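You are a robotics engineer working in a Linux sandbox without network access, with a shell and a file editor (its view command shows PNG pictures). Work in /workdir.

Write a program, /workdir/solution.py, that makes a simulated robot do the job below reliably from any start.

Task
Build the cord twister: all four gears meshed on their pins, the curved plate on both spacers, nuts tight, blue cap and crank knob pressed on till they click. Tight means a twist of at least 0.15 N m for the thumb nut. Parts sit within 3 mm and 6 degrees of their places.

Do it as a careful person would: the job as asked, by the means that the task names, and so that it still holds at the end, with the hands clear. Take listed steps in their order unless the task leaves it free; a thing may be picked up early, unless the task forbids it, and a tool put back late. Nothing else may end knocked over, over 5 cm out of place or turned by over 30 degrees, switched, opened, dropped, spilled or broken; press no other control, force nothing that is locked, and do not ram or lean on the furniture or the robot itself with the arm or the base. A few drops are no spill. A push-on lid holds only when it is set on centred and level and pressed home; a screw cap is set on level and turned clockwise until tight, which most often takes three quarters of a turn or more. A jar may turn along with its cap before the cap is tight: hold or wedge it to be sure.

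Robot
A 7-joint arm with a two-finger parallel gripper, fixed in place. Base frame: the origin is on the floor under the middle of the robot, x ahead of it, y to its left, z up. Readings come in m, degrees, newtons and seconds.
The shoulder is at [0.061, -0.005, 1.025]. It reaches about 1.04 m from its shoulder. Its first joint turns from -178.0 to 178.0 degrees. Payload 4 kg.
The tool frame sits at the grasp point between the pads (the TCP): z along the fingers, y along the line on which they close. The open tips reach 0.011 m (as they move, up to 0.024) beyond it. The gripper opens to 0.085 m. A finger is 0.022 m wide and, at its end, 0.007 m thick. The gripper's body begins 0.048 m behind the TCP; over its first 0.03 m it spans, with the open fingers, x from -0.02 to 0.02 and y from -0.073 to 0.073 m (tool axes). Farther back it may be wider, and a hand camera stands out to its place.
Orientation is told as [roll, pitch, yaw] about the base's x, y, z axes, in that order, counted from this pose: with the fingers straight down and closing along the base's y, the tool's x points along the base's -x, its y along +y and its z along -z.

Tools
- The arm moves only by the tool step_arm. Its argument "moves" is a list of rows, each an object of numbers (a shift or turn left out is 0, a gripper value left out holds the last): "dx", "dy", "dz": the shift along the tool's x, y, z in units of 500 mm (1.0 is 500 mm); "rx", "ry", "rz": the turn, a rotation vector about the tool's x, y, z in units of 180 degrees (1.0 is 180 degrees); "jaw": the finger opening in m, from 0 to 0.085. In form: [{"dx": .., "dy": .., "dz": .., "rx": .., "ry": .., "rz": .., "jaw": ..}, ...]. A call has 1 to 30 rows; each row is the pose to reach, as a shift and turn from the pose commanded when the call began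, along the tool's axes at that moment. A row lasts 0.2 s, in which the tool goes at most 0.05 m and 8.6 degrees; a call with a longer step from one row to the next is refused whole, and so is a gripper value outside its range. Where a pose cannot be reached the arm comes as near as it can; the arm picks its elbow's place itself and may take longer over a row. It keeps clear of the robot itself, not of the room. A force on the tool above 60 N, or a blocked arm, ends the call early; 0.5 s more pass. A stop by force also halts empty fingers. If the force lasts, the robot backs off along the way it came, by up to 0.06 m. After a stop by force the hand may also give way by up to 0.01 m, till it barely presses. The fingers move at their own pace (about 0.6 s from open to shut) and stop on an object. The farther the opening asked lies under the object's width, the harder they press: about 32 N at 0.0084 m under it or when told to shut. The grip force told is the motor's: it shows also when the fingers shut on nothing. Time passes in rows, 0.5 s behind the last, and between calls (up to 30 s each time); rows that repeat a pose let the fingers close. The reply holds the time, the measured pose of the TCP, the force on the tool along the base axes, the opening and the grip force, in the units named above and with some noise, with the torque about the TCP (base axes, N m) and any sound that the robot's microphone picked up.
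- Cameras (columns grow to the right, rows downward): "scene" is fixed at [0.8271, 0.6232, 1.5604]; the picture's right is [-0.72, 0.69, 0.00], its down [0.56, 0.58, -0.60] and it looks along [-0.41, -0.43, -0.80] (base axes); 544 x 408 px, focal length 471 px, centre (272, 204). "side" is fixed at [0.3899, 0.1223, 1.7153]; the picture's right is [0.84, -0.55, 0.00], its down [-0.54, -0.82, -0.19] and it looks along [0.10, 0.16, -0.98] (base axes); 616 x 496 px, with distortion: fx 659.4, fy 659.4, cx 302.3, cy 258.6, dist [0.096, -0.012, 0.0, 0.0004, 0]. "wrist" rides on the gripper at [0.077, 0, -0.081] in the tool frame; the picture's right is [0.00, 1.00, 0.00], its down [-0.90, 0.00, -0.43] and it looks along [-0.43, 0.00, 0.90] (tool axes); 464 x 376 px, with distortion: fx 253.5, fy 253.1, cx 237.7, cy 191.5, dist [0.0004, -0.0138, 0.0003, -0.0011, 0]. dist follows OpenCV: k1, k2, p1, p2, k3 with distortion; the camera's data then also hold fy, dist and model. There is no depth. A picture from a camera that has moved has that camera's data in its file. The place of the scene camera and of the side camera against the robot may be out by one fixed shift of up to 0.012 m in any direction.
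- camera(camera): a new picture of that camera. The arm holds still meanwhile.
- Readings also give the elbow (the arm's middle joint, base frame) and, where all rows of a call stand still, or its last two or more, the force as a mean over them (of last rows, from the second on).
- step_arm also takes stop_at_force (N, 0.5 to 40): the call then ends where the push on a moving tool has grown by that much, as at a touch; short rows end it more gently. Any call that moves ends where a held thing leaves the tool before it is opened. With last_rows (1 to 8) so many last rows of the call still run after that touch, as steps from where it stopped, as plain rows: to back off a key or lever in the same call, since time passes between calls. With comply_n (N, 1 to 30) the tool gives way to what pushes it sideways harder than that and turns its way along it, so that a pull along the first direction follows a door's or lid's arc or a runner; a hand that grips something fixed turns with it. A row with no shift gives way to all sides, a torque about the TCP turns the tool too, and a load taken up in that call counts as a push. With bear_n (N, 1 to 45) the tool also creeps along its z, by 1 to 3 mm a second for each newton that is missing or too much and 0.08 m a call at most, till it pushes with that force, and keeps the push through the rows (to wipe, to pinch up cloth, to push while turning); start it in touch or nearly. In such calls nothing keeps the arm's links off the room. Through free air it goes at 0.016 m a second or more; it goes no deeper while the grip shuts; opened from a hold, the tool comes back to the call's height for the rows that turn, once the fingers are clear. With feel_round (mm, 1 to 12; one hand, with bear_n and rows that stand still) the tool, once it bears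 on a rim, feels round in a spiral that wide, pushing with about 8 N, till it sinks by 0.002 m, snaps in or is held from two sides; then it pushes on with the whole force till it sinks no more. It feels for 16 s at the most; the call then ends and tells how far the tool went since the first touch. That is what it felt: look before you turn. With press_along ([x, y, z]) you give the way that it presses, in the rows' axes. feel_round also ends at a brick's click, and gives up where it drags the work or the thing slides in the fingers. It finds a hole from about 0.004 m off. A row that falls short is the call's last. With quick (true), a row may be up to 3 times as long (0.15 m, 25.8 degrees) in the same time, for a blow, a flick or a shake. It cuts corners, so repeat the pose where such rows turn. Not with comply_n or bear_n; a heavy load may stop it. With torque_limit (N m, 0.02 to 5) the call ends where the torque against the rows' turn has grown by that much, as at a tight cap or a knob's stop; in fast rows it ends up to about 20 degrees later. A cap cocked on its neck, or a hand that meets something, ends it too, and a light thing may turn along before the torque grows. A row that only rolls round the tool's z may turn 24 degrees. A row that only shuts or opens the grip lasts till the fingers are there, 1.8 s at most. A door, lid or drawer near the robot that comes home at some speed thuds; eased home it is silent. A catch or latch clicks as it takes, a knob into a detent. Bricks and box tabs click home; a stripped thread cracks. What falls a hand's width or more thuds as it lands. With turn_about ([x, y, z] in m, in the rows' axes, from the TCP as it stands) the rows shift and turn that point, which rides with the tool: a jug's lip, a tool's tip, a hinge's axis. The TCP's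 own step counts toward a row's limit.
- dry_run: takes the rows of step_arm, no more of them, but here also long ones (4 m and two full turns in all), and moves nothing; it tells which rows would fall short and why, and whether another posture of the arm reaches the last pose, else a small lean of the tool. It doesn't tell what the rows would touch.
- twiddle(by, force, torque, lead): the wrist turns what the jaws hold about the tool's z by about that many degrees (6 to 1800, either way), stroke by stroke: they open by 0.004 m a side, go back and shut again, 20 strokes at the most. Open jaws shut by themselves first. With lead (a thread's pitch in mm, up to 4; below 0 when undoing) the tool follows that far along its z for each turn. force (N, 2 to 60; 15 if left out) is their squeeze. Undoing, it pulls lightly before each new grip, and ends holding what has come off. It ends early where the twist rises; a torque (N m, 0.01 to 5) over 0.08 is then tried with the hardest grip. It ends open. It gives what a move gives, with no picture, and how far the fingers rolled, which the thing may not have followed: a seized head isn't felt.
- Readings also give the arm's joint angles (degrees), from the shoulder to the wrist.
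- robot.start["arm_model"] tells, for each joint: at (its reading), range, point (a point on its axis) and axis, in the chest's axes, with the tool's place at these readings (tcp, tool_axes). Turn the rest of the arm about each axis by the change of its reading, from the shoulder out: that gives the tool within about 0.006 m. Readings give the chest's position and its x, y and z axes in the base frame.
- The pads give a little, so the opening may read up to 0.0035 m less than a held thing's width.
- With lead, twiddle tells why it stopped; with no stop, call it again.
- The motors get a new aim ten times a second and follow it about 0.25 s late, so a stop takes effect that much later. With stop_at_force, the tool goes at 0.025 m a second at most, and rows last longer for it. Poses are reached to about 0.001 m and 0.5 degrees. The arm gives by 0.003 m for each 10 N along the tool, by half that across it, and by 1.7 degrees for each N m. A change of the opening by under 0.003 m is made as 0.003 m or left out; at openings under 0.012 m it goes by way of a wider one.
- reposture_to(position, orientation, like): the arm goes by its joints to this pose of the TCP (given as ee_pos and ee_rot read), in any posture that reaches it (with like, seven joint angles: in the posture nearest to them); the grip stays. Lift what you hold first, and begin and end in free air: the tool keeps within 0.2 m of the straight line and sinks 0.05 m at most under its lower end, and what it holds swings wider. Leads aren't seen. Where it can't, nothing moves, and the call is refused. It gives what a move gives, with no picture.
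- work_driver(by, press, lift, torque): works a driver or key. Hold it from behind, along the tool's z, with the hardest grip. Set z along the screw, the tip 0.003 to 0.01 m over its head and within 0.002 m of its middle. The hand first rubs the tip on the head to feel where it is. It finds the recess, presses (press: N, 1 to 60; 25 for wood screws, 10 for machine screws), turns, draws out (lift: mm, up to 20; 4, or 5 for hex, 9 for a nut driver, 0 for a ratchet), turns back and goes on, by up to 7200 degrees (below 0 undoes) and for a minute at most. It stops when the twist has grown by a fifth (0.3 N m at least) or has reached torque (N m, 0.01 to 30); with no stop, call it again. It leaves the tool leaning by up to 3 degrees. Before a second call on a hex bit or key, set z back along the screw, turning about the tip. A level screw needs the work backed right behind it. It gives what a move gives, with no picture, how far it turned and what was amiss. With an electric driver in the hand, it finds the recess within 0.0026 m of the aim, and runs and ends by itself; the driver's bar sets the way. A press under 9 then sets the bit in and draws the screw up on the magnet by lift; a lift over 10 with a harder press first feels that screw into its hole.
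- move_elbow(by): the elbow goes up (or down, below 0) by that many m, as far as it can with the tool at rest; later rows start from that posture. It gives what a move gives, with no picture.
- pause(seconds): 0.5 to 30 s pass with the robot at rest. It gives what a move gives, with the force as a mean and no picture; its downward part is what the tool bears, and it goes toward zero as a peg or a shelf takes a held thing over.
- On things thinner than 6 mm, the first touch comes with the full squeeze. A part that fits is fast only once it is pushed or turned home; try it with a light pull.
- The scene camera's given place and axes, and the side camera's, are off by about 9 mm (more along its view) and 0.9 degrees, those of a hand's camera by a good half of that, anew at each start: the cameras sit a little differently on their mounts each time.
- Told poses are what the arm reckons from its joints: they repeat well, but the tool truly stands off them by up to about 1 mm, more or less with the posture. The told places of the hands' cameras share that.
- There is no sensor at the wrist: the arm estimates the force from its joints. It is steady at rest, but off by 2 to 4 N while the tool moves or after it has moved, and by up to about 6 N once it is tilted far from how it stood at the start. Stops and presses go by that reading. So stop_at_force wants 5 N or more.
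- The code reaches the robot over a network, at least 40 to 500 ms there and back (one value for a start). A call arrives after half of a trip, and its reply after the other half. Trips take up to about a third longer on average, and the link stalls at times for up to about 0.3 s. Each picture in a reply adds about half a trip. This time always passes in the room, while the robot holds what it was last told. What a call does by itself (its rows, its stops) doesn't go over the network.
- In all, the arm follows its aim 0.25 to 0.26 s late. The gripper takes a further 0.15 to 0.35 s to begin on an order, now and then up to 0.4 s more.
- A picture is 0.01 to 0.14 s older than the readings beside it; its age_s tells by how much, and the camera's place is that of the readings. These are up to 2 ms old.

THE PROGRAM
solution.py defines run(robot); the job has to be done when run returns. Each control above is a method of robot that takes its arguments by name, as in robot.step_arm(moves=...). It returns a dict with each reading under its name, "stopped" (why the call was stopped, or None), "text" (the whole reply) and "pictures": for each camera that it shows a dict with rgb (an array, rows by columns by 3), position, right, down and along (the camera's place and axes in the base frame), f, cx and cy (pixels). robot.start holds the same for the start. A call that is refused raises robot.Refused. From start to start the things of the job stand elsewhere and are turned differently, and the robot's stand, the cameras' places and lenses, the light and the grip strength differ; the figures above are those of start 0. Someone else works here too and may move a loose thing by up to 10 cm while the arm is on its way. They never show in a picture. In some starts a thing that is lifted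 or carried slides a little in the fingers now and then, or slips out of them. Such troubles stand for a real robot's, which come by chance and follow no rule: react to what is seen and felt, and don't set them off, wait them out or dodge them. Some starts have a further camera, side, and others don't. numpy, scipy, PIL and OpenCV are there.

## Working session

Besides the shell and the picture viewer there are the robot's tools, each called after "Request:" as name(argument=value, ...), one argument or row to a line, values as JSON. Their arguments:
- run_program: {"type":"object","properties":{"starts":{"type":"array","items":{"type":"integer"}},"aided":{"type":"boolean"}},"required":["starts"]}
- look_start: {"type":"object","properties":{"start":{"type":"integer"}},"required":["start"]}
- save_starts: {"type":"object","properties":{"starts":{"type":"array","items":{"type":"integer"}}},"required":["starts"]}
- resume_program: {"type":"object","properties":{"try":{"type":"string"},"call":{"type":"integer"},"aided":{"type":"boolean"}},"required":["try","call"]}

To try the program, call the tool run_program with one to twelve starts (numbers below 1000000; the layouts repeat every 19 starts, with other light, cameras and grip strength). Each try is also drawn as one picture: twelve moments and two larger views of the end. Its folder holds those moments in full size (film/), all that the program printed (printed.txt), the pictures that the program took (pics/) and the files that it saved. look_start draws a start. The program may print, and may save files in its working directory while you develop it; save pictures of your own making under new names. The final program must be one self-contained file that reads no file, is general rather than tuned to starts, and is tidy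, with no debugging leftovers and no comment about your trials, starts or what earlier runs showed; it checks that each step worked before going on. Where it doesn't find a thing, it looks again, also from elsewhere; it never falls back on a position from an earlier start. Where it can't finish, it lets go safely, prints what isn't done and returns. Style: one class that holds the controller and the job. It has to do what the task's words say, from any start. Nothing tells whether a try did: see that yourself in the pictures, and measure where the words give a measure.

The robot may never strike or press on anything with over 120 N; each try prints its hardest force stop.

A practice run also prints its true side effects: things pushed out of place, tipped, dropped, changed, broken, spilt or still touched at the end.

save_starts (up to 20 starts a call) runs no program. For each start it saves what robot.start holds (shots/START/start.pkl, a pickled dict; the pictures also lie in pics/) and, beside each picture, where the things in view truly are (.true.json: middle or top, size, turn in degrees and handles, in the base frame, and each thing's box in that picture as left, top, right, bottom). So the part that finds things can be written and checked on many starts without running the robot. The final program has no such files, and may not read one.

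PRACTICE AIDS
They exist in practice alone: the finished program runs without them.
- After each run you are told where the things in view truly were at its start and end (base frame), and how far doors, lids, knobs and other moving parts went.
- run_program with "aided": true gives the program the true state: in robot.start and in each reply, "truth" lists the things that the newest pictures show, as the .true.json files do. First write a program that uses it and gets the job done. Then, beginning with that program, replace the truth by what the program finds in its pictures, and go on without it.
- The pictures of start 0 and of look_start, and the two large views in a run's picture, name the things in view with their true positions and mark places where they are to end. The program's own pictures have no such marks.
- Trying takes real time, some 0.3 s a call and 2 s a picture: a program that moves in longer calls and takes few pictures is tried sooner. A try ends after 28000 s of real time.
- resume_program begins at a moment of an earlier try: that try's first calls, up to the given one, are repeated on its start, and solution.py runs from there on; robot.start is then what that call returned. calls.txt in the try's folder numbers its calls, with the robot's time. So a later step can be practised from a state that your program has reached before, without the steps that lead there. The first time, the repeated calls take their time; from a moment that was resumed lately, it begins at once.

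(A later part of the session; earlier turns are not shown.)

```bash
cd /workdir; cat src/a_geom.py src/b_shape.py src/c_vision.py src/d_kit.py
```

```text
"""Builds the cord twister from its loose parts.

The parts are found with the wrist camera by fitting their known shapes to the edges in its
pictures.  Each one is set upright if need be, taken from above, and put on its pin by feel.
Lengths are in metres and angles in degrees; shapes are written in millimetres.
"""
from itertools import product
from types import SimpleNamespace as Record

import cv2
import numpy as np
from scipy import ndimage
from scipy.spatial.transform import Rotation

MM = 0.001
UP = np.array([0.0, 0.0, 1.0])
TOOL_DOWN = np.diag([-1.0, 1.0, -1.0])


# ---------------------------------------------------------------- frames

def unit(v):
    v = np.asarray(v, float)
    return v / np.maximum(np.linalg.norm(v, axis=-1, keepdims=True), 1e-12)


def wrap(angle, period=360.0):
    return (angle + period / 2) % period - period / 2


def turn(vector):
    """Rotation matrix of a rotation vector in degrees."""
    return cv2.Rodrigues(np.radians(np.asarray(vector, float)))[0]


def turn_vector(matrix):
    return Rotation.from_matrix(matrix[:3, :3]).as_rotvec(degrees=True)


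def frame(position=(0, 0, 0), axes=None):
    pose = np.eye(4)
    pose[:3, 3] = position
    if axes is not None:
        pose[:3, :3] = axes
    return pose


def spin(angle):
    return frame(axes=turn([0, 0, angle]))


def inverse(pose):
    return frame(-pose[:3, :3].T @ pose[:3, 3], pose[:3, :3].T)


def apply(pose, points):
    return np.asarray(points, float) @ pose[:3, :3].T + pose[:3, 3]


def shifted(pose, by):
    return frame(pose[:3, 3] + by, pose[:3, :3])


def nudged(pose, step):
    """The pose moved in its own axes by six numbers: millimetres, then degrees."""
    return pose @ frame(np.asarray(step[:3]) * MM, turn(step[3:6]))


def heading(v):
    return np.degrees(np.arctan2(v[1], v[0]))


def direction(angle):
    return np.array([np.cos(np.radians(angle)), np.sin(np.radians(angle)), 0.0])


def angle_between(a, b):
    return np.degrees(np.arccos(np.clip(unit(a) @ unit(b), -1, 1)))


def tilt_of(pose):
    return angle_between(pose[:3, 2], UP)


def swing(a, b):
    """The least rotation that takes direction a to direction b."""
    axis = np.cross(a, b)
    if np.linalg.norm(axis) < 1e-9:
        axis = np.cross(a, [1.0, 0.3, 0.1])
    return turn(unit(axis) * angle_between(a, b))


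def tool_axes(yaw, lean=0.0):
    """Fingers down; a positive lean swings the fingertips toward the camera's side."""
    return turn([0, 0, yaw]) @ TOOL_DOWN @ turn([0, lean, 0])


# ---------------------------------------------------------------- shapes

def circle(radius, z, centre=(0.0, 0.0), gap=1.2 * MM):
    """Points on a level circle, with their tangents."""
    a = np.linspace(0, 2 * np.pi, max(10, int(2 * np.pi * radius / gap)), endpoint=False)
    c, s = np.cos(a), np.sin(a)
    return np.c_[centre[0] + radius * c, centre[1] + radius * s, z + 0 * a, -s, c, 0 * a]


def segment(a, b, gap=1.2 * MM):
    """Points on a straight line, with their tangents."""
    a, b = np.asarray(a, float), np.asarray(b, float)
    n = max(1, int(round(np.linalg.norm(b - a) / gap)))
    t = (np.arange(n)[:, None] + 0.5) / n
    return np.c_[a + t * (b - a), np.tile(unit(b - a), (n, 1))]


def lathe(profile, rims=(), at=(0, 0)):
    """A turned solid from (radius, height) pairs, with the circles that show as edges."""
    at = np.array(at, float) * MM
    creases = {index: circle(r * MM, z * MM, at) for index, (r, z) in enumerate(profile[:-1])
               if index and (r, z) not in rims}
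    profile = np.array(profile, float) * MM
    return Record(profile=profile, at=at, outline=None, low=profile[0, 1], high=profile[-1, 1],
                  edges=[circle(r * MM, z * MM, at) for r, z in rims], creases=creases)


def prism(outline, low, high, holes=(), gap=1.2, foot=True):
    """An upright solid from its outline and its (x, y, radius) holes."""
    outline, low, high = np.array(outline, float) * MM, low * MM, high * MM
    edges = [circle(r * MM, high, (x * MM, y * MM)) for x, y, r in holes]
    for z in (high, low) if foot else (high,):
        edges += [segment([*a, z], [*b, z], gap * MM)
                  for a, b in zip(outline, np.roll(outline, -1, 0))]
    cell, corner = 0.2 * MM, outline.min(0) - MM
    size = np.ceil((outline.max(0) + MM - corner) / cell).astype(int)
    mask = np.zeros(size[::-1], np.uint8)
    cv2.fillPoly(mask, [np.round((outline - corner) / cell).astype(np.int32)], 1)
    inward = cv2.distanceTransform(mask, cv2.DIST_L2, 3) * cell
    return Record(outline=outline, low=low, high=high, edges=edges, inward=inward,
                  corner=corner, cell=cell, bevel=0.0)


def slab(outline, low, high, bevel):
    """A prism with rounded top edges, which show clearly only where they are its horizon."""
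    solid = prism(outline, low, high - bevel)
    solid.edges, solid.bevel = [], bevel * MM
    return solid


def toothed(count, flank):
    """Outline of a gear with a tooth along x, from (radius, half width) pairs up one flank."""
    flank = np.array(flank, float)
    half = np.arcsin(flank[:, 1] / flank[:, 0])
    angles = np.r_[-half, half[::-1]] + 2 * np.pi / count * np.arange(count)[:, None]
    radii = np.r_[flank[:, 0], flank[::-1, 0]]
    return np.c_[(radii * np.cos(angles)).ravel(), (radii * np.sin(angles)).ravel()]


def box_outline(length, width, at=(0, 0)):
    return np.array([[-1, -1], [1, -1], [1, 1], [-1, 1]]) * [length / 2, width / 2] + at


def inside(solids, points, margin=0.0):
    """Which points lie in the solids, deeper than the margin."""
    hit = np.zeros(points.shape[:-1], bool)
    z = points[..., 2]
    for solid in solids:
        near = (z > solid.low + margin) & (z < solid.high - margin)
        p = points[near]
        if solid.outline is None:
            radius = np.interp(p[:, 2], solid.profile[:, 1], solid.profile[:, 0])
            hit[near] |= np.hypot(*(p[:, :2] - solid.at).T) < radius - margin
        else:
            i = np.round((p[:, :2] - solid.corner) / solid.cell).astype(int)
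            i = np.clip(i, 0, np.array(solid.inward.shape[::-1]) - 1)
            hit[near] |= solid.inward[i[:, 1], i[:, 0]] > max(margin, 0)
    return hit


def horizon(solid, eye):
    """The lines along which a turned solid's surface turns away from the eye."""
    away = eye[:2] - solid.at
    edges, limits = [], []
    for (r0, z0), (r1, z1) in zip(solid.profile, solid.profile[1:]):
        cosine = (r0 + (r1 - r0) / (z1 - z0) * (eye[2] - z0)) / (np.hypot(*away) + 1e-9)
        limits.append(cosine)
        for side in (-1, 1) if abs(cosine) < 1 and z1 - z0 > 0.5 * MM else ():
            e = direction(heading(away) + side * np.degrees(np.arccos(cosine)))[:2]
            edges.append(segment([*(solid.at + r0 * e), z0], [*(solid.at + r1 * e), z1]))
    for index, ring in solid.creases.items():
        cosines = unit(ring[:, :2] - solid.at) @ unit(away)
        edges.append(ring[(cosines > limits[index - 1]) != (cosines > limits[index])])
    return edges


RAY_STEPS = np.r_[0.8, 1.6, 2.6, np.arange(4, 50, 2.0)] * MM


def visible_edges(solids, eye):
    """Edge points and tangents (n x 6) that an eye sees, all in the shape's own frame."""
    edges = []
    for solid in solids:
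        edges += solid.edges
        if solid.outline is None:
            edges += horizon(solid, eye)
        elif solid.bevel:
            for a, b in zip(solid.outline, np.roll(solid.outline, -1, 0)):
                a, b = np.r_[a, solid.high], np.r_[b, solid.high]
                along = unit(b - a)
                out = np.cross(along, UP)
                if (eye - a) @ out < -5 * MM:
                    shift = solid.bevel * (unit(np.cross(along, eye - a)) - out)
                    edges.append(segment(a + shift + 3 * MM * along, b + shift - 3 * MM * along,
                                         2.5 * MM))
    edges = np.vstack(edges)
    return edges[~hidden(solids, edges[:, :3], eye)]


def hidden(solids, points, eye):
    rays = points[:, None] + RAY_STEPS[:, None] * unit(eye - points)[:, None]
    return inside(solids, rays, 0.3 * MM).any(1)


# ---------------------------------------------------------------- pictures

def make_view(picture):
    """A picture with its lens and its told place."""
    axes = np.c_[picture["right"], picture["down"], picture["along"]]
    told = frame(picture["position"], Rotation.from_matrix(axes).as_matrix())
    return Record(rgb=np.asarray(picture["rgb"], np.float32), told=told, pose=told, cover=None,
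                  focal=np.array([picture["f"], picture.get("fy", picture["f"])]),
                  centre=np.array([picture["cx"], picture["cy"]]) - 0.5,
                  lens=np.array(picture.get("dist", np.zeros(5)), float))


def pixels(view, local):
    """Pixels of points that are given in the camera's frame."""
    depth = np.maximum(local[..., 2], 0.005)
    x, y = np.clip(local[..., 0] / depth, -1.6, 1.6), np.clip(local[..., 1] / depth, -1.6, 1.6)
    k1, k2, p1, p2, k3 = view.lens
    r2 = x * x + y * y
    gain = 1 + r2 * (k1 + r2 * (k2 + r2 * k3))
    u = x * gain + 2 * p1 * x * y + p2 * (r2 + 2 * x * x)
    v = y * gain + p1 * (r2 + 2 * y * y) + 2 * p2 * x * y
    return np.stack([u, v], -1) * view.focal + view.centre


def project(view, points):
    return pixels(view, apply(inverse(view.pose), points))


def sample(image, uv, border=cv2.BORDER_REPLICATE):
    """The image at the pixels uv (rows x columns x 2)."""
    return cv2.remap(image, uv.astype(np.float32), None, cv2.INTER_LINEAR, borderMode=border)


def in_sight(view, uv, depth=1.0):
    """Which pixels lie in the picture with nothing known to be nearer than depth."""
    size = np.array(view.rgb.shape[1::-1])
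    seen = ((uv > 2) & (uv < size - 3)).all(-1)
    if view.cover is not None:
        i = np.clip(np.round(uv).astype(int), 0, size - 1)
        seen &= view.cover[i[..., 1], i[..., 0]] > depth
    return seen


def disc(radius):
    return cv2.getStructuringElement(cv2.MORPH_ELLIPSE, (2 * int(radius) + 1,) * 2)


def covered(view, parts):
    """A copy of the view in which these parts hide what lies behind them."""
    depth = np.full(view.cover.shape, 9, np.float32)
    for part in parts:
        local = apply(inverse(view.pose) @ part.pose, part.kind.skin)
        uv = np.round(pixels(view, local)).astype(int)
        inner = ((uv >= 0) & (uv < depth.shape[::-1])).all(1)
        np.minimum.at(depth, (uv[inner, 1], uv[inner, 0]), local[inner, 2] + 3 * MM)
    return Record(**{**vars(view), "cover": np.minimum(view.cover, cv2.erode(depth, disc(3)))})


def trace(view, local, edges):
    """Pixels and unit normals of edge points; local is the shape's pose seen from the camera."""
    points = apply(local, edges[:, :3])
    uv = pixels(view, points)
    along = pixels(view, points + 0.1 * MM * edges[:, 3:] @ local[:3, :3].T) - uv
    return uv, unit(along) @ [[0, 1], [-1, 0]]


def seek_edges(view, uv, normal, reach):
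    """Offset along each normal of the best edge within reach, and that edge's contrast."""
    offsets = np.arange(-np.ceil(reach) - 1.5, np.ceil(reach) + 1.6, 0.5)
    spots = uv[:, None] + offsets[:, None] * normal[:, None]
    side = (normal @ [[0, 0.7], [-0.7, 0]])[:, None]
    colour = (sample(view.rgb, spots + side) + sample(view.rgb, spots - side)) / 2
    change = np.linalg.norm(colour[:, 4:] - colour[:, :-4], axis=2)
    offsets, mid = offsets[3:-3], change[:, 1:-1]
    contrast = mid / (colour.mean((1, 2))[:, None] + 40)
    peak = (mid >= change[:, :-2]) & (mid >= change[:, 2:])
    merit = peak * np.sqrt(contrast) * np.exp(-0.5 * (offsets / (0.7 * reach)) ** 2)
    rows, best = np.arange(len(uv)), merit.argmax(1)
    left, top, right = (change[rows, best + k] for k in range(3))
    fine = np.clip(0.25 * (right - left) / np.maximum(2 * top - left - right, 1e-6), -0.25, 0.25)
    return offsets[best] + fine, contrast[rows, best] * peak[rows, best]


def fit_edges(layout, values, sigma, reaches=(5, 3.5, 2.5, 2, 1.5, 1.5), prior=None):
    """Adjusts the values until the shapes' edges lie on the pictures' edges.

    layout(values) lists (view, solids, pose of the solids seen from the camera).  sigma holds
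    the values near the prior.  Returns the values and, for each entry, the share of edge
    points that found an edge.
    """
    values, sigma = np.array(values, float), np.asarray(sigma, float)
    prior = values.copy() if prior is None else np.asarray(prior, float)
    for reach in reaches:
        entries = layout(values)
        moved = [layout(values + 0.02 * row) for row in np.eye(len(values))]
        normal_matrix, gradient = np.diag(1 / sigma ** 2), (prior - values) / sigma ** 2
        shares = []
        for k, (view, solids, local) in enumerate(entries):
            edges = visible_edges(solids, inverse(local)[:3, 3])
            uv, normal = trace(view, local, edges)
            seen = in_sight(view, uv, apply(local, edges[:, :3])[:, 2])
            if seen.sum() < 8:
                shares.append(np.nan)
                continue
            edges, uv, normal = edges[seen], uv[seen], normal[seen]
            offset, contrast = seek_edges(view, uv, normal, reach)
            slope = np.zeros((len(uv), len(values)))
            for j, other in enumerate(moved):
                if not np.array_equal(other[k][2], local):
                    step = pixels(view, apply(other[k][2], edges[:, :3])) - uv
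                    slope[:, j] = (step * normal).sum(1) / 0.02
            trust = contrast ** 2 / (contrast ** 2 + 0.13 ** 2)
            weight = trust / (1 + (offset / (0.4 * reach)) ** 2)
            normal_matrix += slope.T @ (slope * weight[:, None])
            gradient += slope.T @ (weight * offset)
            shares.append(np.mean(trust * np.exp(-0.5 * (offset / 0.7) ** 2)))
        values += 1.3 * np.linalg.solve(normal_matrix, gradient)
    return values, np.array(shares)


# ---------------------------------------------------------------- the kit

BOARD_SIZE = np.array([500, 210]) * MM
BOARD_HEIGHT = 9.2 * MM
BASE_SIZE = np.array([158.8, 122.9]) * MM
BASE_HEIGHT = 22 * MM
AXLE = np.array([0, -12.0])
GEAR_PINS = [AXLE + 51.8 * direction(a)[:2] for a in (45, 90, 135)]
STUDS = [AXLE + 54.0 * direction(a)[:2] for a in (-3, 183)]
CRANK_HOLE = np.array([24.5, 0, 10])

BOARD_SLAB = [slab(box_outline(*BOARD_SIZE / MM), 0, BOARD_HEIGHT / MM, 0.5)]
BASE_SLAB = [slab(box_outline(*BASE_SIZE / MM), -22, 0, 1.1)]
AXLE_SOLIDS = [lathe([(9, 0), (9, 0.4)], [(9, 0.4)], AXLE),
               lathe([(4, 0.4), (4, 28), (3, 29), (3, 36), (2, 37)],
                     [(4, 28), (3, 36), (2, 37)], AXLE)]
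PIN_SOLIDS = [[lathe([(6, 0), (6, 0.4)], [(6, 0.4)], at),
               lathe([(2.95, 0.4), (2.95, 14.8), (2, 15.8)], [(2.95, 14.8), (2, 15.8)], at)]
              for at in GEAR_PINS]
STUD_SOLIDS = [[lathe([(2.9, 0), (2.9, 29), (2, 30)], [(2.9, 0), (2.9, 20), (2.9, 29), (2, 30)], at)]
               for at in STUDS]
BASE_SOLIDS = BASE_SLAB + AXLE_SOLIDS + sum(PIN_SOLIDS + STUD_SOLIDS, [])


def skin_of(solids):
    """Points about a millimetre apart on the surface of the solids."""
    span = np.arange(-80, 80.1) * MM
    low, high = min(solid.low for solid in solids), max(solid.high for solid in solids)
    levels = np.linspace(low + 0.1 * MM, high - 0.1 * MM, int((high - low) / MM))
    grid = np.stack(np.meshgrid(span, span, levels), -1)
    filled = inside(solids, grid)
    return grid[filled & ~ndimage.binary_erosion(filled)], grid[ndimage.binary_erosion(filled)]


def kind(name, count, solids, colour, grip, width, rests, tilts, teeth=0, rough=None, hull=()):
    """A kind of part, standing on z = 0.

    colour is a mean and a spread of tints, grip the span of heights that the pads may hold,
    rests its tilts on level ground and tilts all that it may have.  rough is a plainer shape
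    for the first search, and hull what else takes up room.
    """
    bulk = solids + list(hull)
    skin, body = skin_of(bulk)
    body = body[inside(solids, body)]
    return Record(name=name, count=count, solids=solids, rough=rough or solids, bulk=bulk,
                  colour=np.array(colour, np.float32), grip=np.array(grip) * MM, width=width * MM,
                  rests=rests, tilts=tilts, teeth=teeth, skin=skin, middle=UP * body.mean(0),
                  core=body[np.random.default_rng(0).choice(len(body), 60)],
                  top=max(solid.high for solid in bulk), radius=np.hypot(*skin[:, :2].T).max())


def plate_outline():
    arc = np.array([direction(a)[:2] for a in np.linspace(-14.6, 194.6, 22)])
    return np.r_[67.9 * arc, 37.7 * arc[::-1]]


def knurl_outline():
    return np.array([(11.9 if i % 2 else 13.6) * direction(11.25 * i)[:2] for i in range(32)])


RED_GEAR = kind(
    "big red gear", 1,
    [prism(toothed(24, [(32.5, 3.0), (35.8, 2.2), (38.75, 0.9)]), 0, 10,
           [(*CRANK_HOLE[:2], 3.2)], gap=2.5),
     lathe([(11, 10), (11, 28)], [(11, 10), (11, 28), (4.2, 28)])],
    [(0.9, 0.05, -0.1), (0.35, 0.15, 0.8)], (11.5, 28), 22, [0], (0, 8, 14, 22), teeth=24)
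HOOK_GEAR = kind(
    "white hook gear", 3,
    [prism(toothed(10, [(11.5, 2.0), (15, 2.1), (17.8, 0.9)]), 0, 9.3, gap=2),
     lathe([(6.95, 9.3), (6.95, 24.3), (4, 29)], [(6.95, 24.3), (4, 29)])],
    [(0.02, 0.06, 0.3), (0.12, 0.15, 0.4)], (10.8, 24), 14,
    [0], (0, 20, 40, 75, 105), teeth=10,
    hull=[lathe([(1.5, 29), (1.5, 33), (6, 38), (6, 43), (3, 46)])])
SPACER = kind(
    "black spacer", 2,
    [lathe([(8.5, 0), (8.5, 14)], [(8.5, 0), (3.35, 0), (8.5, 14), (3.35, 14)])],
    [(0.02, 0, -0.8), (0.13, 0.15, 0.5)], (0, 14), 17, [0, 90], (0, 25, 45, 65, 90))
PLATE = kind(
    "curved plate", 1,
    [prism(plate_outline(), 0, 6, [(*(at - AXLE), 7.7) for at in GEAR_PINS]
           + [(*(at - AXLE), 3.55) for at in STUDS], gap=2.5)],
    [(0.15, 0.2, 0.35), (0.12, 0.14, 0.35)], (0, 6), 30.2, [0], (0, 5, 11))
NUT_COLLAR = lathe([(7.5, 0), (7.5, 5)], [(7.5, 0), (3.35, 0)])
NUT = kind(
    "thumb nut", 2, [prism(knurl_outline(), 5, 14, [(0, 0, 3.35)], gap=2), NUT_COLLAR],
    [(0.25, 0.95, -0.6), (0.15, 0.35, 0.8)], (5, 14), 26.6,
    [0, 90, 180], (0, 18, 36, 54, 72, 90, 125, 160, 180), teeth=16,
    rough=[lathe([(12.9, 5), (12.9, 14)], [(12.9, 5), (12.9, 14), (3.35, 14)]), NUT_COLLAR])
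CAP = kind(
    "blue hub cap", 1,
    [lathe([(9.5, 0), (9.5, 12.1), (6.5, 13.7), (3.3, 14.7), (0, 15)],
           [(9.5, 0), (3.2, 0), (9.5, 12.1)])],
    [(-0.45, -0.33, 0), (0.25, 0.2, 0.8)], (0, 12), 19,
    [0, 90], (0, 25, 50, 70, 90, 125, 160))
KNOB = kind(
    "crank knob", 1,
    [lathe([(2, 0), (2.9, 1), (2.9, 9)], [(2, 0)]),
     lathe([(5.1, 9), (4.2, 23.7), (8.4, 37.6), (8.55, 49.5), (8.1, 56), (4.2, 60.2)],
           [(5.1, 9), (4.2, 60.2)])],
    [(0.43, 0.4, -0.15), (0.15, 0.17, 0.7)], (37, 56), 17, [90], (70, 80, 90, 100))
KNOB_NECK, KNOB_NECK_WIDTH = 16 * MM, 10.2 * MM
SPACER_FLIP = frame(SPACER.top * UP, turn([180, 0, 0]))
PINS = Record(skin=skin_of(BASE_SOLIDS[1:])[0])
KINDS = [RED_GEAR, HOOK_GEAR, SPACER, PLATE, NUT, CAP, KNOB]


def seat(at, height, angle=0.0):
    """A place on the base, from millimetres."""
    return frame(np.r_[at[:2], height] * MM, turn([0, 0, angle]))


def seat_of(part_kind, slot, phase):
    """Where a part belongs on the base, when the red gear is turned by phase."""
    if part_kind is HOOK_GEAR:
        toward = heading(GEAR_PINS[slot] - AXLE)
        return seat(GEAR_PINS[slot], 0.4, toward + 162 + 2.4 * (toward - phase))
    if part_kind is KNOB:
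        return seat(AXLE + CRANK_HOLE[0] * direction(phase)[:2], 1.4)
    if part_kind is RED_GEAR:
        return seat(AXLE, 0.4, phase)
    if part_kind is SPACER or part_kind is NUT:
        return seat(STUDS[slot], 0 if part_kind is SPACER else 20)
    return seat(AXLE, 14 if part_kind is PLATE else 29)
```

```bash
cd /workdir; cat src/f_hand.py src/h_relief.py
```

```text
# ---------------------------------------------------------------- the hand and the arm

MOUNT = frame([0.077, 0, -0.0813], turn([0, -25.5, 0]) @ turn([0, 0, 90]))
WIDEST = 85 * MM
RELEASE_GAP = 7 * MM
UPPER_ARM, FOREARM, WRIST = 0.4208, 0.3143, 0.3095


def tip_reach(opening):
    """How far the fingertips stand beyond the tool's origin."""
    return np.sqrt((57.5 * MM) ** 2 - (opening / 2 - 5.7 * MM) ** 2) - 33.4 * MM


def finger_blocks(opening):
    """One finger as convex blocks: half widths along x and (y, z) corners, in millimetres."""
    y, z = opening / 2 / MM, tip_reach(opening) / MM
    shut = 1 - opening / WIDEST
    heel, knuckle = (y + 25.7, z - 51), (62 - 7 * shut ** 2, -87.5 + 24 * shut)

    def link(*joints):
        return [joint + 6.5 * direction(a)[:2] for joint in joints for a in range(0, 360, 45)]

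    return [(8.5, [(y, z), (y + 7.5, z), (y + 7.5, z - 2.5), (y, z - 2.5)]),
            (11, [(y, z - 2.5), (y + 7.5, z - 2.5), (y + 7.5, z - 38), (y, z - 38)]),
            (7.5, [(y + 7, z - 3), (y + 11, z - 8), (y + 14.5, z - 38), (y + 7, z - 38)]),
            (19.5, link((y + 7.8, z - 44.5), (13.2, -77.7))),
            (13, link((y + 7.8, z - 46), heel, knuckle))]


def block_corners(half, outline, side):
    return np.array([(x, side * y, z) for x in (-half, half) for y, z in outline]) * MM


def finger_mask(view, mount, opening, margin):
    """The pixels that the fingers cover."""
    mask = np.zeros(view.rgb.shape[:2], np.uint8)
    for block in finger_blocks(opening):
        for side in (-1, 1):
            points = apply(inverse(mount), block_corners(*block, side))
            uv = points[:, :2] / np.maximum(points[:, 2:], 0.01) * view.focal + view.centre
            cv2.fillConvexPoly(mask, cv2.convexHull(np.round(uv).astype(np.int32)), 1)
    return cv2.dilate(mask, disc(margin)) > 0


def attitude(pose, shoulder):
    """The tool's lean as a rotation vector, and its yaw, counted so that it never wraps."""
    lean = swing(-UP, pose[:3, 2])
    easy = heading(pose[:3, 3] - shoulder) + 180
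    return np.r_[turn_vector(lean)[:2], easy + wrap(heading(-lean.T @ pose[:3, 0]) - easy)]


def route(start, end, shoulder, stride=45 * MM):
    """Poses one row apart from start to end; the wrist turns the way that its joint allows."""
    first, last = attitude(start, shoulder), attitude(end, shoulder)
    shift = end[:3, 3] - start[:3, 3]
    count = int(max(np.linalg.norm(shift) / stride, np.linalg.norm(last - first) / 8)) + 1
    while True:
        poses = [start]
        for t in np.arange(1, count + 1) / count:
            x, y, yaw = first + t * (last - first)
            poses.append(frame(start[:3, 3] + t * shift, turn([x, y, 0]) @ tool_axes(yaw)))
        if all(np.linalg.norm(turn_vector(inverse(a) @ b)) < 8.4 for a, b in zip(poses, poses[1:])):
            return poses[1:]
        count += 1


def row(step):
    """A shift and turn of the tool in the units of step_arm."""
    values = np.r_[step[:3, 3] / 0.5, turn_vector(step) / 180]
    return dict(zip(("dx", "dy", "dz", "rx", "ry", "rz"), map(float, values)))


def about(axis, angles):
    """Rotation matrices about y or z by an array of angles in radians."""
    return Rotation.from_rotvec(np.ravel(angles)[:, None] * np.eye(3)[axis]).as_matrix()


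def three_joints(matrices):
    """The angles (z, y, z) that make up each rotation."""
    m = matrices
    return (np.arctan2(m[:, 1, 2], m[:, 0, 2]), np.arccos(np.clip(m[:, 2, 2], -1, 1)),
            np.arctan2(m[:, 2, 1], -m[:, 2, 0]))


def postures(poses, shoulder):
    """For each tool pose, how strained the arm's easiest posture is, and its joint angles."""
    reach = poses[:, :3, 3] - WRIST * poses[:, :3, 2] - shoulder
    length = np.linalg.norm(reach, axis=1)
    bend = np.arccos(np.clip((length ** 2 - UPPER_ARM ** 2 - FOREARM ** 2)
                             / (2 * UPPER_ARM * FOREARM), -1, 1))
    line = about(2, np.arctan2(reach[:, 1], reach[:, 0])) @ about(1, np.arccos(reach[:, 2] / length))
    raised = about(1, -np.arctan2(FOREARM * np.sin(bend), UPPER_ARM + FOREARM * np.cos(bend)))
    strains, joints = [], []
    for swivel in (0, -20, 20, -40, 40):
        upper = line @ turn([0, 0, swivel]) @ raised
        q1, q2, q3 = three_joints(upper)
        hand = (upper @ about(1, bend)).transpose(0, 2, 1) @ poses[:, :3, :3] @ turn([0, 0, 180])
        q5, q6, q7 = three_joints(hand)
        for flip, sign in ((0, 1), (np.pi, -1)):
            q = wrap(np.degrees(np.c_[q1, q2, -q3, bend, flip - q5, sign * q6, flip - q7]))
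            beyond = np.c_[np.abs(q[:, 3] - 81) - 46, np.abs(q[:, 4]) - 125, np.abs(q[:, 5]) - 97,
                           (np.abs(q[:, 6]) - 115) / 2.5, (20 - np.abs(q[:, 5])) / 2.5] / 14
            strains.append((np.maximum(beyond, 0) ** 3).sum(1) + (swivel / 100) ** 2 + 0.03 * flip)
            joints.append(q)
    best, each = np.argmin(strains, 0), np.arange(len(poses))
    return np.array(strains)[best, each], np.array(joints)[best, each]


SIGHT_LINE = turn([0, -12, 0]) @ UP


def viewpoint(target, distance, yaw, lean, shoulder):
    """A tool pose from which the camera sees the target clear of the fingers; the tool is
    tipped outward as far as the arm needs to get there."""
    sideways = unit(np.cross(target - shoulder, UP))
    poses = []
    for tip in range(0, 50, 4):
        axes = turn(tip * sideways) @ tool_axes(yaw, lean)
        poses.append(frame(target - axes @ (distance * SIGHT_LINE + MOUNT[:3, 3]), axes))
    strain, _ = postures(np.array(poses), shoulder)
    return poses[np.argmin(np.maximum(strain, 0.3))]


# ---------------------------------------------------------------- heights from two pictures

def stereo_points(a, b, low, high):
    """Points between two heights that both views show."""
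    between = b.pose[:3, 3] - a.pose[:3, 3]
    across = unit(between)
    along = unit(across * across[2] - UP)
    axes = np.c_[across, np.cross(along, across), along]
    focal, size = 230.0, 500
    scale = focal * np.linalg.norm(between)
    ahead = unit(a.pose[:3, 2] + b.pose[:3, 2] + 2 * a.hand[:3, 2]) @ axes
    middle = focal * ahead[:2] / ahead[2]
    eye = a.pose[2, 3]
    least = int(scale / (eye - low)) - 8
    count = 16 * int(np.ceil((scale / max(eye - high, 0.09) + 8 - least) / 16))
    columns, rows = np.meshgrid(*[np.arange(size)] * 2)
    u, v = columns - size / 2 + middle[0], rows - size / 2 + middle[1]
    images, valid = [], []
    for view, shift in ((a, least / 2), (b, -least / 2)):
        rays = np.dstack([u + shift, v, np.full_like(u, focal)])
        uv = pixels(view, rays @ axes.T @ view.pose[:3, :3])
        valid.append(cv2.erode(in_sight(view, uv).astype(np.uint8), disc(1)) > 0)
        images.append(np.log(sample(cv2.GaussianBlur(view.rgb, (0, 0), 0.6), uv) + 20))
    if (valid[0] & valid[1]).sum() < 1000:
        return np.zeros((0, 3))
    images[1] += np.median((images[0] - images[1])[valid[0] & valid[1]], axis=0)
    noise = np.random.default_rng(0).integers(0, 255, (2, size, size, 3))
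    images = [np.pad(np.where(seen[..., None], np.clip((image - 3) * 97, 0, 255), fill)
                     .astype(np.uint8), ((0, 0), (count, 0), (0, 0)))
              for image, seen, fill in zip(images, valid, noise)]
    matcher = cv2.StereoSGBM_create(
        0, count, 5, P1=900, P2=6000, disp12MaxDiff=1, preFilterCap=31, uniquenessRatio=8,
        speckleWindowSize=80, speckleRange=1, mode=cv2.STEREO_SGBM_MODE_HH)
    offset = matcher.compute(*images)[:, count:] / 16
    inner = [cv2.erode(seen.astype(np.uint8), disc(3)) > 0 for seen in valid]
    match = np.clip(np.round(columns - offset).astype(int), 0, size - 1)
    good = (offset > 0.5) & inner[0] & inner[1][rows, match]
    rays = np.dstack([u + least / 2, v, np.full_like(u, focal)])[good]
    points = rays / focal * (scale / (offset[good] + least))[:, None] @ axes.T + a.pose[:3, 3]
    return points[(points[:, 2] > low) & (points[:, 2] < high)]


def table_level(points):
    """The height at which the table, the board and the base's top all have points."""
    edges = np.arange(points[:, 2].min() - 0.04, points[:, 2].max() + 0.04, 0.5 * MM)
    counts = ndimage.gaussian_filter1d(np.histogram(points[:, 2], edges)[0].astype(float), 2.5)
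    middles = edges[:-1] + 0.25 * MM
    support = sum(np.sqrt(np.interp(middles + step, middles, counts))
                  for step in (0, BOARD_HEIGHT, BOARD_HEIGHT + BASE_HEIGHT))
    return middles[support.argmax()]


# ---------------------------------------------------------------- maps of the table

CELL = 2 * MM
MAP_CORNER = np.array([-0.50, -0.26])
MAP_SIZE = np.array([500, 300])
MAP_GRID = np.stack(np.meshgrid(*[MAP_CORNER[i] + CELL * np.arange(MAP_SIZE[i]) for i in (0, 1)],
                                [0.0]), -1)[:, :, 0]


def cells_of(points):
    """Rows and columns of the map's cells under points that are given in the map's frame."""
    i = np.clip(np.round((points[..., :2] - MAP_CORNER) / CELL).astype(int), 0, MAP_SIZE - 1)
    return i[..., 1], i[..., 0]


def height_map(points):
    """The highest point over each cell, or nan."""
    heights = np.full(MAP_SIZE[::-1], np.nan, np.float32)
    np.fmax.at(heights, cells_of(points), points[:, 2])
    return heights


def stereo_map(a, b, table):
    points = stereo_points(a, b, table[2, 3] - 0.05, table[2, 3] + 0.15)
    return height_map(apply(inverse(table), points))


def median_map(layers):
    """The median of the layers that have a value."""
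    layers = np.sort(layers, axis=0)
    count = np.isfinite(layers).sum(0)
    middle = np.take_along_axis(layers, np.array([np.maximum(count - 1, 0) // 2, count // 2]), 0)
    return middle.mean(0)


def merged_heights(layers):
    """One map from several.  Near the table's edge the floor misleads, so two must agree."""
    middle = median_map(layers)
    agreeing = (np.abs(layers - middle) < 4 * MM).sum(0)
    return np.where((agreeing < 2) & (MAP_GRID[..., 1] < -0.09), np.nan, middle)


def find_rectangle(filled, size, yaws):
    """The pose, in the map's frame, of the rectangle that stands out best in a map of shares."""
    ring = size + 30 * MM
    share = size.prod() / ring.prod()
    span = np.arange(-0.45, 0.45, CELL)
    grid = np.stack(np.meshgrid(span, span, [0.0]), -1)[:, :, 0]
    best = (None, 0.0)
    for yaw in yaws:
        spots = grid @ turn([0, 0, yaw]).T
        plan = sample(np.float32(filled), (spots[..., :2] - MAP_CORNER) / CELL, cv2.BORDER_CONSTANT)
        on = box_mean(plan, size, CELL)
        score = on - (box_mean(plan, ring, CELL) - share * on) / (1 - share)
        at = np.unravel_index(score.argmax(), score.shape)
        if score[at] > best[1]:
            best = frame(spots[at], turn([0, 0, yaw])), score[at]
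    return best


def find_base(heights, table):
    """The base's pose, but for half a turn, and a score."""
    top = BOARD_HEIGHT + BASE_HEIGHT
    filled = np.abs(heights - top) < 7 * MM
    pose, score = find_rectangle(filled, BASE_SIZE, range(0, 180, 2))
    if pose is None:
        return None, 0.0
    on_it = (np.abs(apply(inverse(pose), MAP_GRID)[..., :2]) < BASE_SIZE / 2).all(-1)
    return table @ shifted(pose, np.median(heights[on_it & filled]) * UP), score


def calibrate(alike, turned, base):
    """Fits the camera's place on the hand and the base's pose together.

    The views alike were taken with one attitude of the hand, the turned ones with others.
    Returns the camera's place, the base's pose and the share of edges found in the worst view.
    """
    def fit(views, solids, pose, values, reaches):
        def layout(x):
            mount, placed = nudged(MOUNT, x[:6]), nudged(pose, x[6:])
            return [(view, solids, inverse(view.hand @ mount) @ placed) for view in views]

        sigma = [5, 5, 5, 0.7, 0.7, 0.7, 10, 10, 10, 0.3, 0.3, 3]
        return fit_edges(layout, values, sigma, reaches, np.zeros(12))

    first, _ = fit(alike, BASE_SLAB, base, np.zeros(12), (10, 8, 6, 4, 3, 2))
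    carry = base[:3, :3].T @ (alike[0].hand @ MOUNT)[:3, :3]
    offsets = [np.array([x, y, 0]) for x in range(-12, 13, 4) for y in range(-12, 13, 4)]
    trials = []
    for offset in sorted(offsets, key=np.linalg.norm):
        start = first + np.r_[offset, 0, 0, 0, carry @ offset, 0, 0, 0]
        trials.append(fit(alike + turned, BASE_SLAB, base, start, (8, 6, 4, 3, 2)))
        if np.nanmin(trials[-1][1]) > 0.5:
            break
    values, _ = max(trials, key=lambda trial: np.nanmean(trial[1]))
    base, values[6:] = nudged(base, values[6:]), 0
    fits = []
    for pose in (base, base @ spin(180)):
        x, shares = fit(alike + turned, BASE_SOLIDS, pose, values, (3, 2, 2, 1.5, 1.5))
        fits.append((nudged(MOUNT, x[:6]), nudged(pose, x[6:]), np.nanmin(shares)))
    return max(fits, key=lambda found: found[2])


def find_board(views, heights, table):
    """The pose of the board's underside."""
    pose, _ = find_rectangle(heights > BOARD_HEIGHT / 2, BOARD_SIZE, np.arange(-12, 12.1, 1))
    pose = table @ pose
    values, _ = fit_edges(
        lambda x: [(view, BOARD_SLAB, inverse(view.pose) @ nudged(pose, x)) for view in views],
        np.zeros(6), [3, 3, 0.01, 0.001, 0.001, 1], (8, 7, 6, 5, 4, 3, 2, 2))
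    return nudged(pose, values)


def within(pose, size, points, margin=0.0):
    """Which points lie over a rectangle that has this pose."""
    return (np.abs(apply(inverse(pose), points)[..., :2]) < size / 2 + margin).all(-1)


def colours_at(views, points):
    """The colours that each view shows at a grid of points; nan where it doesn't see them."""
    layers = []
    for view in views:
        uv = project(view, points)
        layers.append(np.where(in_sight(view, uv)[..., None], sample(view.rgb, uv), np.nan))
    return np.array(layers, np.float32)
```

```bash
cd /workdir; cat src/j_plan.py; cat dev/k2.py
```

```text
# ---------------------------------------------------------------- room for the hand

def relief_of(table, parts, under=None):
    """The heights of the parts' skins, over those of another map."""
    heights = np.zeros(MAP_SIZE[::-1], np.float32) if under is None else under.copy()
    for part in parts:
        points = apply(inverse(table) @ part.pose, part.kind.skin)
        np.maximum.at(heights, cells_of(points), points[:, 2])
    return heights


def ground_of(table, board, base):
    """The heights of the table, the board and the base's top."""
    points = apply(table, MAP_GRID)
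    heights = np.where(within(board, BOARD_SIZE, points), BOARD_HEIGHT, 0)
    return np.float32(np.where(within(base, BASE_SIZE, points), base[2, 3] - table[2, 3], heights))


def clutter_of(heights, known):
    """What was measured over and above the known things.  Behind the board, all that wasn't
    seen counts as tall."""
    over = (heights > cv2.dilate(known, disc(3)) + 5 * MM).astype(np.uint8)
    over = cv2.morphologyEx(over, cv2.MORPH_OPEN, np.ones((3, 3), np.uint8), anchor=(1, 1))
    _, labels, stats, _ = cv2.connectedComponentsWithStats(over)
    over &= (stats[:, cv2.CC_STAT_AREA] > 30)[labels]
    unseen = (np.isnan(heights) & (MAP_GRID[..., 1] > 0.15)).astype(np.uint8)
    unseen = cv2.morphologyEx(unseen, cv2.MORPH_OPEN, disc(4))
    measured = cv2.medianBlur(np.nan_to_num(heights), 3)
    return np.float32(np.where(unseen, 0.09, np.where(over, measured, 0)))


def relief_points(relief, middle, floor):
    """Points within the things that stand higher than floor, round a point of the map."""
    near = (np.linalg.norm((MAP_GRID - middle)[..., :2], axis=2) < 0.1) & (relief > floor)
    return np.vstack([MAP_GRID[near] + (floor + share * (relief[near, None] - floor)) * UP
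                      for share in (0.25, 0.5, 0.75, 1)])


def make_room(table, relief, shoulder, margin=1):
    """The relief, widened for the fingers, for their comfort and for the bulk behind them."""
    return Record(to_map=inverse(table), shoulder=shoulder, bare=relief,
                  tight=cv2.dilate(relief, disc(margin)), loose=cv2.dilate(relief, disc(3)),
                  wide=cv2.dilate(relief, disc(6)))


def finger_points(opening, blocks=5):
    """Points along the edges of the fingers."""
    points = []
    for index, (half, outline) in enumerate(finger_blocks(opening)[:blocks]):
        corners = cv2.convexHull(np.float32(outline))[:, 0]
        if index > 2:
            corners = cv2.approxPolyDP(corners, 1.0, True)[:, 0]
        ring = [a + t * (b - a) for a, b in zip(corners, np.roll(corners, -1, 0))
                for t in np.linspace(0, 1, int(np.linalg.norm(b - a) / 7) + 1, endpoint=False)]
        points += [(x, side * y, z) for x in np.linspace(-half, half, 5 if index == 0 else 3)
                   for y, z in ring for side in (-1, 1)]
    return np.array(points) * MM


def bulk_points():
    """Points on the gripper's body, the wrist and the camera."""
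    body = [radius * direction(a) + z * UP for a in range(0, 360, 24)
            for radius, z in ((24, -50), (39, -68), (40, -95), (45, -130), (48, -180), (48, -240),
                              (50, -300))]
    camera = [MOUNT[:3, 3] / MM + (x, y, z) for x in (-30, -10, 10, 25) for y in (-26, -9, 9, 26)
              for z in (8, -18, -45)]
    return np.array(body + camera) * MM


BULK = bulk_points()


def headroom(poses, points, to_map, *reliefs):
    """For each relief and pose, how far the lowest of the points is over the relief."""
    poses = np.float32(to_map @ poses)
    spots = np.float32(points) @ poses[:, :3, :3].transpose(0, 2, 1) + poses[:, None, :3, 3]
    cells = cells_of(spots)
    return [(spots[..., 2] - relief[cells]).min(1) for relief in reliefs]


def lean_of(poses):
    return np.degrees(np.arccos(np.clip(-poses[..., 2, 2], -1, 1)))


def hand_cost(poses, fingers, room):
    """How awkward each tool pose is; infinite where the hand has no room or can't get there."""
    tight, loose = headroom(poses, fingers, room.to_map, room.tight, room.loose)
    bulk, = headroom(poses, BULK, room.to_map, room.wide)
    cost = np.full(len(poses), np.inf)
    free = (tight > 1.2 * MM) & (bulk > 5 * MM)
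    if free.any():
        strain, _ = postures(poses[free], room.shoulder)
        cost[free] = np.where(strain < 1, strain, np.inf)
    return (cost + (lean_of(poses) / 55) ** 2 + 0.4 * (loose < 0)
            + np.clip(0.3 - tight / (8 * MM), 0, 1) + np.clip(0.6 - bulk / (30 * MM), 0, 1))


# ---------------------------------------------------------------- choosing a grasp

def side_grasps(part_kind):
    """Ways to hold a part across its axis, closing along y: poses of the tool, and costs."""
    low, high = part_kind.grip
    line = np.c_[np.zeros((40, 2)), np.linspace(low, high, 40)]
    tip = tip_reach(part_kind.width)
    corners = finger_points(part_kind.width, 2)
    floor = low if part_kind.teeth in (10, 24) else -np.inf
    poses, costs = [], []
    for lean in np.unique(np.outer((-1, 1), (0, 10, 20, 30, 37, 45, 53, 60, 75, 90, 105, 120))):
        axes = tool_axes(0, lean)
        for x in np.arange(-7.5, 8, 2.5) * MM:
            for z in np.arange(low - (6.5 if part_kind is NUT else 1.5) * MM, high, 1.25 * MM):
                pose = frame([x, 0, z] - tip * axes[:, 2], axes)
                across, _, ahead = apply(inverse(pose), line).T
                on_pad = (np.abs(across) < 9.5 * MM) & (ahead < tip - MM)
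                length = on_pad.mean() * (high - low)
                if length > 2.5 * MM and apply(pose, corners)[:, 2].min() > floor:
                    poses.append(pose)
                    costs.append(7 * MM / min(length, 14 * MM)
                                 + (across[on_pad].mean() / (10 * MM)) ** 2
                                 + (4 * MM / (tip - ahead[on_pad].mean())) ** 2 / 4)
    return np.array(poses), np.array(costs)


def cross_grasps(heights, width, depths, leans, cost):
    """Ways to hold a lying part from above, at these heights on its axis, with the fingertips
    so many millimetres beyond the axis."""
    ways = list(product(heights, depths, leans, (-1, 1)))
    poses = [frame(height * UP, tool_axes(0, side * lean))
             @ frame((depth * MM - tip_reach(width)) * UP) for height, depth, lean, side in ways]
    return np.array(poses), np.array([cost + 0.35 * (max(depths) - way[1]) for way in ways])


def end_grasps(part_kind):
    """Ways to hold a lying part by its two ends, even askew."""
    length, faces = part_kind.top, (1.5, 3.5) if part_kind is KNOB else 2.5
    poses, costs = [], []
    for skew, x, depth, flip in product((0, -8, 8, -16, 16), range(-6, 7), (4, 6), (0, 180)):
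        pose = (frame(length / 2 * UP, turn([90, 0, 0]) @ tool_axes(flip + skew))
                @ frame([x * MM, 0, depth * MM - tip_reach(length)]))
        off = (np.abs(apply(inverse(pose), [0 * UP, length * UP])[:, 0]) / MM - faces).max()
        if off < 8:
            poses.append(pose)
            costs.append(2.5 + (max(off, 0) / 5) ** 2 + (skew / 20) ** 2 + 0.2 * (depth < 5))
    return np.array(poses), np.array(costs)


def grasp_family(poses, costs, places, width, gap):
    """Each way of holding at each place, given with its cost; the fingers open by gap more."""
    return Record(poses=np.concatenate([place @ poses for place, _ in places]),
                  costs=np.concatenate([costs + cost for _, cost in places]),
                  style=np.tile(np.arange(len(poses)), len(places)), width=width, gap=gap)


def grasp_families(part):
    """The grasps that a part offers, as poses of the tool in the part's frame."""
    part_kind = part.kind
    poses, costs = side_grasps(part_kind)
    level = heading(part.pose[2, :2])
    places = [(spin(level + a), 0.0) for a in range(0, 360, 15)]
    if part_kind is PLATE:
        places = [(spin(a) @ frame([0, 52.8 * MM, 0]) @ spin(flip), 0.5 * (a != 0))
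                  for a in np.arange(-3, 4) * 22.5 for flip in (0, 180)]
    if part_kind is KNOB:
        costs = costs + 0.5 * (poses[:, 2, 0] > 0)
    families = [grasp_family(poses, costs + extra, places, part_kind.width, gap)
                for gap, extra in ((11 * MM, 0.0), (6 * MM, 0.4))]
    if is_lying(part):
        places = [(spin(level + a), 0.0) for a in range(0, 360, 3)]
        heights = np.interp((0.15, 0.5), (0, 1), part_kind.grip)
        shallow = cross_grasps(heights, part_kind.width, (1, 2, 3), [90], 2.6)
        families += [grasp_family(*shallow, places, part_kind.width, 6 * MM),
                     grasp_family(*end_grasps(part_kind), places[::2], part_kind.top, 8 * MM)]
        if part_kind is KNOB:
            by_neck = cross_grasps([KNOB_NECK], KNOB_NECK_WIDTH, (4, 2), (90, 105, 120), 2.2)
            families.append(grasp_family(*by_neck, places, KNOB_NECK_WIDTH, 8 * MM))
    return families


def holding_points(family, gap):
    return np.r_[finger_points(family.width + gap), finger_points(family.width, 1)]


def best_move(part, families, targets, target_costs, room, steepest=62):
    """The best way to carry a part to one of the targets, which all have the same tilt."""
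    best = None
    for family in families if np.isfinite(target_costs).any() else ():
        here, there = part.pose @ family.poses, targets[0] @ family.poses
        usable = np.flatnonzero((np.abs(here[:, 2, 1]) < 0.33) & (np.abs(there[:, 2, 1]) < 0.33)
                                & (lean_of(here) < 62) & (lean_of(there) < steepest))
        if not len(usable):
            continue
        costs = (family.costs[usable] + 2 * np.abs(here[usable, 2, 1])
                 + hand_cost(here[usable], holding_points(family, family.gap), room))
        bounds = costs + (lean_of(there[usable]) / 55) ** 2 + target_costs.min()
        fingers, tries = holding_points(family, RELEASE_GAP), np.zeros(len(family.style), int)
        for i in np.argsort(bounds):
            if bounds[i] >= (best.cost - 0.1 if best else np.inf) or tries.sum() > 150:
                break
            grasp, style = family.poses[usable[i]], family.style[usable[i]]
            if tries[style] < 2:
                tries[style] += 1
                totals = costs[i] + target_costs + hand_cost(targets @ grasp, fingers, room)
                if totals.min() < (best.cost if best else np.inf):
                    best = Record(cost=totals.min(), grasp=grasp, target=targets[totals.argmin()],
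                                  width=family.width, gap=family.gap)
    return best


def seat_targets(part_kind, place):
    """The turns in which a part may be put on its seat, with their costs."""
    step = 360 if part_kind is PLATE else 36 if part_kind is HOOK_GEAR else 10
    angles = np.arange(0, 360, step)
    costs = (wrap(angles) / 90) ** 4 if part_kind is RED_GEAR else 0.0 * angles
    return np.array([place @ spin(a) for a in angles]), costs


def free_spots(table, board, relief, part_kind):
    """Points on the felt with room round them for a part, and their costs."""
    radius = part_kind.top / 2 if part_kind is KNOB else part_kind.radius
    felt = within(board, BOARD_SIZE, apply(table, MAP_GRID), -radius - 6 * MM)
    room = cv2.distanceTransform(np.uint8(relief < BOARD_HEIGHT + MM), cv2.DIST_L2, 3) * CELL
    room = np.where(felt, np.minimum(room - radius, 45 * MM), 0)
    spots = []
    while room.max() > 12 * MM and len(spots) < 10:
        at = np.unravel_index(room.argmax(), room.shape)
        spots.append((apply(table, MAP_GRID[at] + BOARD_HEIGHT * UP), 1 - room[at] / (45 * MM)))
        room[np.linalg.norm(MAP_GRID - MAP_GRID[at], axis=2) < 25 * MM] = 0
    return spots


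def resting_targets(part, tilt, spots, room):
    """Poses in which to set a part down at this tilt, with their costs."""
    axis = part.pose[:3, 2]
    level = swing(axis, turn(tilt * direction(heading(axis) + 90)) @ UP) @ part.pose[:3, :3]
    turned = [resting(part.kind, np.zeros(3), turn([0, 0, a]) @ level) for a in range(0, 360, 20)]
    targets = np.array([shifted(pose, spot) for spot, _ in spots for pose in turned])
    costs = np.repeat([cost for _, cost in spots], len(turned))
    if tilt == 90:
        costs += np.min([hand_cost(righting_grasps(part.kind, targets, lean),
                                   finger_points(part.kind.width + 11 * MM), room)
                         for lean in ((45,) if part.kind is KNOB else (55, -35))], 0)
    return targets, costs


def righting_grasps(part_kind, poses, lean):
    """For each pose of a lying part, a tool pose that comes at it from the side of its top."""
    grasps = []
    for pose in poses:
        axes = tool_axes(heading(pose[:3, 2]) + 180 * (lean < 0), lean)
        middle = apply(pose, part_kind.grip.mean() * UP)
        grasps.append(frame(middle - tip_reach(part_kind.width) * axes[:, 2], axes))
    return np.array(grasps)


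def plan_move(part, place, room, spots):
    """How to bring a part to its seat or, failing that, to where it can be taken better."""
    twins = [part]
    if part.kind is SPACER and tilt_of(part.pose) > 50:
        twins.append(Record(kind=SPACER, pose=part.pose @ SPACER_FLIP))
    families = [grasp_families(twin) for twin in twins]

    def best_of(targets_for, steepest, way):
        moves = [(best_move(twin, family, *targets_for(twin), room, steepest), twin)
                 for twin, family in zip(twins, families)]
        moves = [Record(**vars(move), start=twin.pose, way=way) for move, twin in moves if move]
        return min(moves, key=lambda move: move.cost, default=None)

    move = best_of(lambda twin: seat_targets(twin.kind, place), 62 if part.kind is KNOB else 32, "fit")
    for tilt in part.kind.rests[:2] if spots else ():
        if not move or move.cost > 4:
            other = best_of(lambda twin: resting_targets(twin, tilt, spots, room), 62, "stage")
            move = other if not move or other and other.cost < move.cost - 1.5 else move
    return move


def plan_drag(part, room, heights):
    """How to slide a lying part, under the half-open fingertips, to where it can be taken."""
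    width, level = part.kind.width, heading(part.pose[2, :2])
    paths = np.array([[shifted(part.pose, t * length * MM * direction(a)) for t in np.linspace(0, 1, 6)]
                      for length in (15, 25, 40, 60) for a in range(0, 360, 15)])
    gaps, = headroom(paths[:, 1:].reshape(-1, 4, 4), part.kind.skin[::3], room.to_map, room.bare)
    ends = room.to_map @ paths[:, -1] @ np.r_[part.kind.middle, 1]
    seen = cv2.blur(np.float32(heights > -5 * MM), (21, 21))[cells_of(ends)]
    paths = paths[(np.abs(gaps - MM) < 3.5 * MM).reshape(-1, 5).all(1) & (seen > 0.8)]
    if not is_lying(part) or not len(paths):
        return None

    def ways_along(poses, opening, depth, gap):
        ways, _ = cross_grasps([np.interp(0.3, (0, 1), part.kind.grip)], opening, [depth], [90], 0)
        ways = np.concatenate([spin(level + a) @ ways for a in range(0, 360, 5)])
        ways = ways[lean_of(part.pose @ ways) < 35]
        tools = (poses[:, :, None] @ ways).reshape(-1, 4, 4)
        costs = hand_cost(tools, finger_points(opening + gap), room) + 2 * np.abs(tools[:, 2, 1])
        return ways, costs.reshape(len(poses), -1, len(ways)).max(1)

    ways, costs = ways_along(paths, 0.8 * width, -0.3 * width / MM, 0)
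    costs += 2 * ways_along(paths[:, -1:], width, 3, 11 * MM)[1].min(1, keepdims=True)
    costs += np.linalg.norm(paths[:, -1, :3, 3] - part.pose[:3, 3], axis=1)[:, None] / (100 * MM)
    path, way = np.unravel_index(costs.argmin(), costs.shape)
    if np.isinf(costs[path, way]):
        return None
    return Record(cost=costs[path, way], grasp=ways[way], start=part.pose, target=paths[path, -1],
                  width=0.8 * width, gap=0, way="drag")
exec(open('/workdir/dev/lib.py').read())
# rebuild the scene at a LOCATE event
def scene(run,i,k):
    import os
    f=f'/workdir/dev/scene_{run}_{i}.pkl'
    if os.path.exists(f): return pickle.load(open(f,'rb'))
    V=views_of(run); st=state_of(run,k); H=st.heights
    sw=[j for j in range(i) if V[j].l['tag']=='sweep'][-13:]
    if True: S=[V[j] for j in sw]; H=merged_heights([stereo_map(a,b,st.table) for a,b in zip(S,S[1:])])
    W=V[i-1:i+2]; pose=W[2].l['found'][1]; K=KN[W[2].l['found'][0]]
    L=[stereo_map(a,b,st.table) for a,b in zip(W,W[1:])]; near=np.linalg.norm((apply(st.table,MAP_GRID)-apply(pose,K.middle))[...,:2],axis=2)<.09
    H=np.where(near,merged_heights(L+[H]),H)
    o=dict(H=H,table=st.table,board=st.board,base=W[1].l['base'],phase=W[1].l['phase'],fitted=W[1].l['fitted'],pose=pose,K=K.name); pickle.dump(o,open(f,'wb')); return o
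def setup(o):
    o=Record(**o); part=Record(kind=KN[o.K],pose=o.pose); g=ground_of(o.table,o.board,o.base)
    built=[Record(kind=PINS,pose=o.base)]+[Record(kind=KN[n],pose=o.base@seat_of(KN[n],s,o.phase)) for n,s in o.fitted]
    others=relief_of(o.table,built,g); rel=np.maximum(others,clutter_of(o.H,relief_of(o.table,[part],others)))
    return o,part,rel
CASES=[('012_start114',100,10),('012_start114',168,10),('012_start122',121,10),('012_start122',157,10),('012_start123',117,10),('012_start115',132,10)]
if __name__=='__main__':
    ims=[]
    for c in CASES:
        o,part,rel=setup(scene(*c)); t0=time.time()
        m=plan_move(part,o.base@seat_of(part.kind,0,o.phase),make_room(o.table,rel,SH),free_spots(o.table,o.board,rel,part.kind))
        r,cc=cells_of(apply(inverse(o.table)@part.pose,part.kind.middle)); w=42
        im=cv2.applyColorMap(np.uint8(np.clip(rel/0.06,0,1)**.6*255),cv2.COLORMAP_TURBO)[...,::-1].copy()
        im[cells_of(apply(inverse(o.table)@part.pose,part.kind.skin))]=255
        if m:
            T=m.start@m.grasp; im[cells_of(apply(inverse(o.table)@T,finger_points(m.width+m.gap,2)))]=(255,0,255)
            print(c,'cost %.2f w %.0f gap %.0f lean %.0f roll %.0f'%(m.cost,m.width*1e3,m.gap*1e3,lean_of(T),np.degrees(np.arcsin(T[2,1]))),'ends',apply(inverse(m.grasp),[0*UP,KNOB.top*UP])[:,0]*1e3,'depth %.1f'%(1e3*(tip_reach(m.width)-apply(inverse(m.grasp),46*MM*UP)[2])),m.way,'%.1fs'%(time.time()-t0))
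        else: print(c,None)
        im=np.pad(im,((w,w),(w,w),(0,0)))[r:r+2*w,cc:cc+2*w]; ims.append(cv2.resize(im[::-1],None,fx=5,fy=5,interpolation=0))
    sheet(ims,'/workdir/v/a.png',3,1.,[c[0][-3:]+' %d'%c[1] for c in CASES])
```

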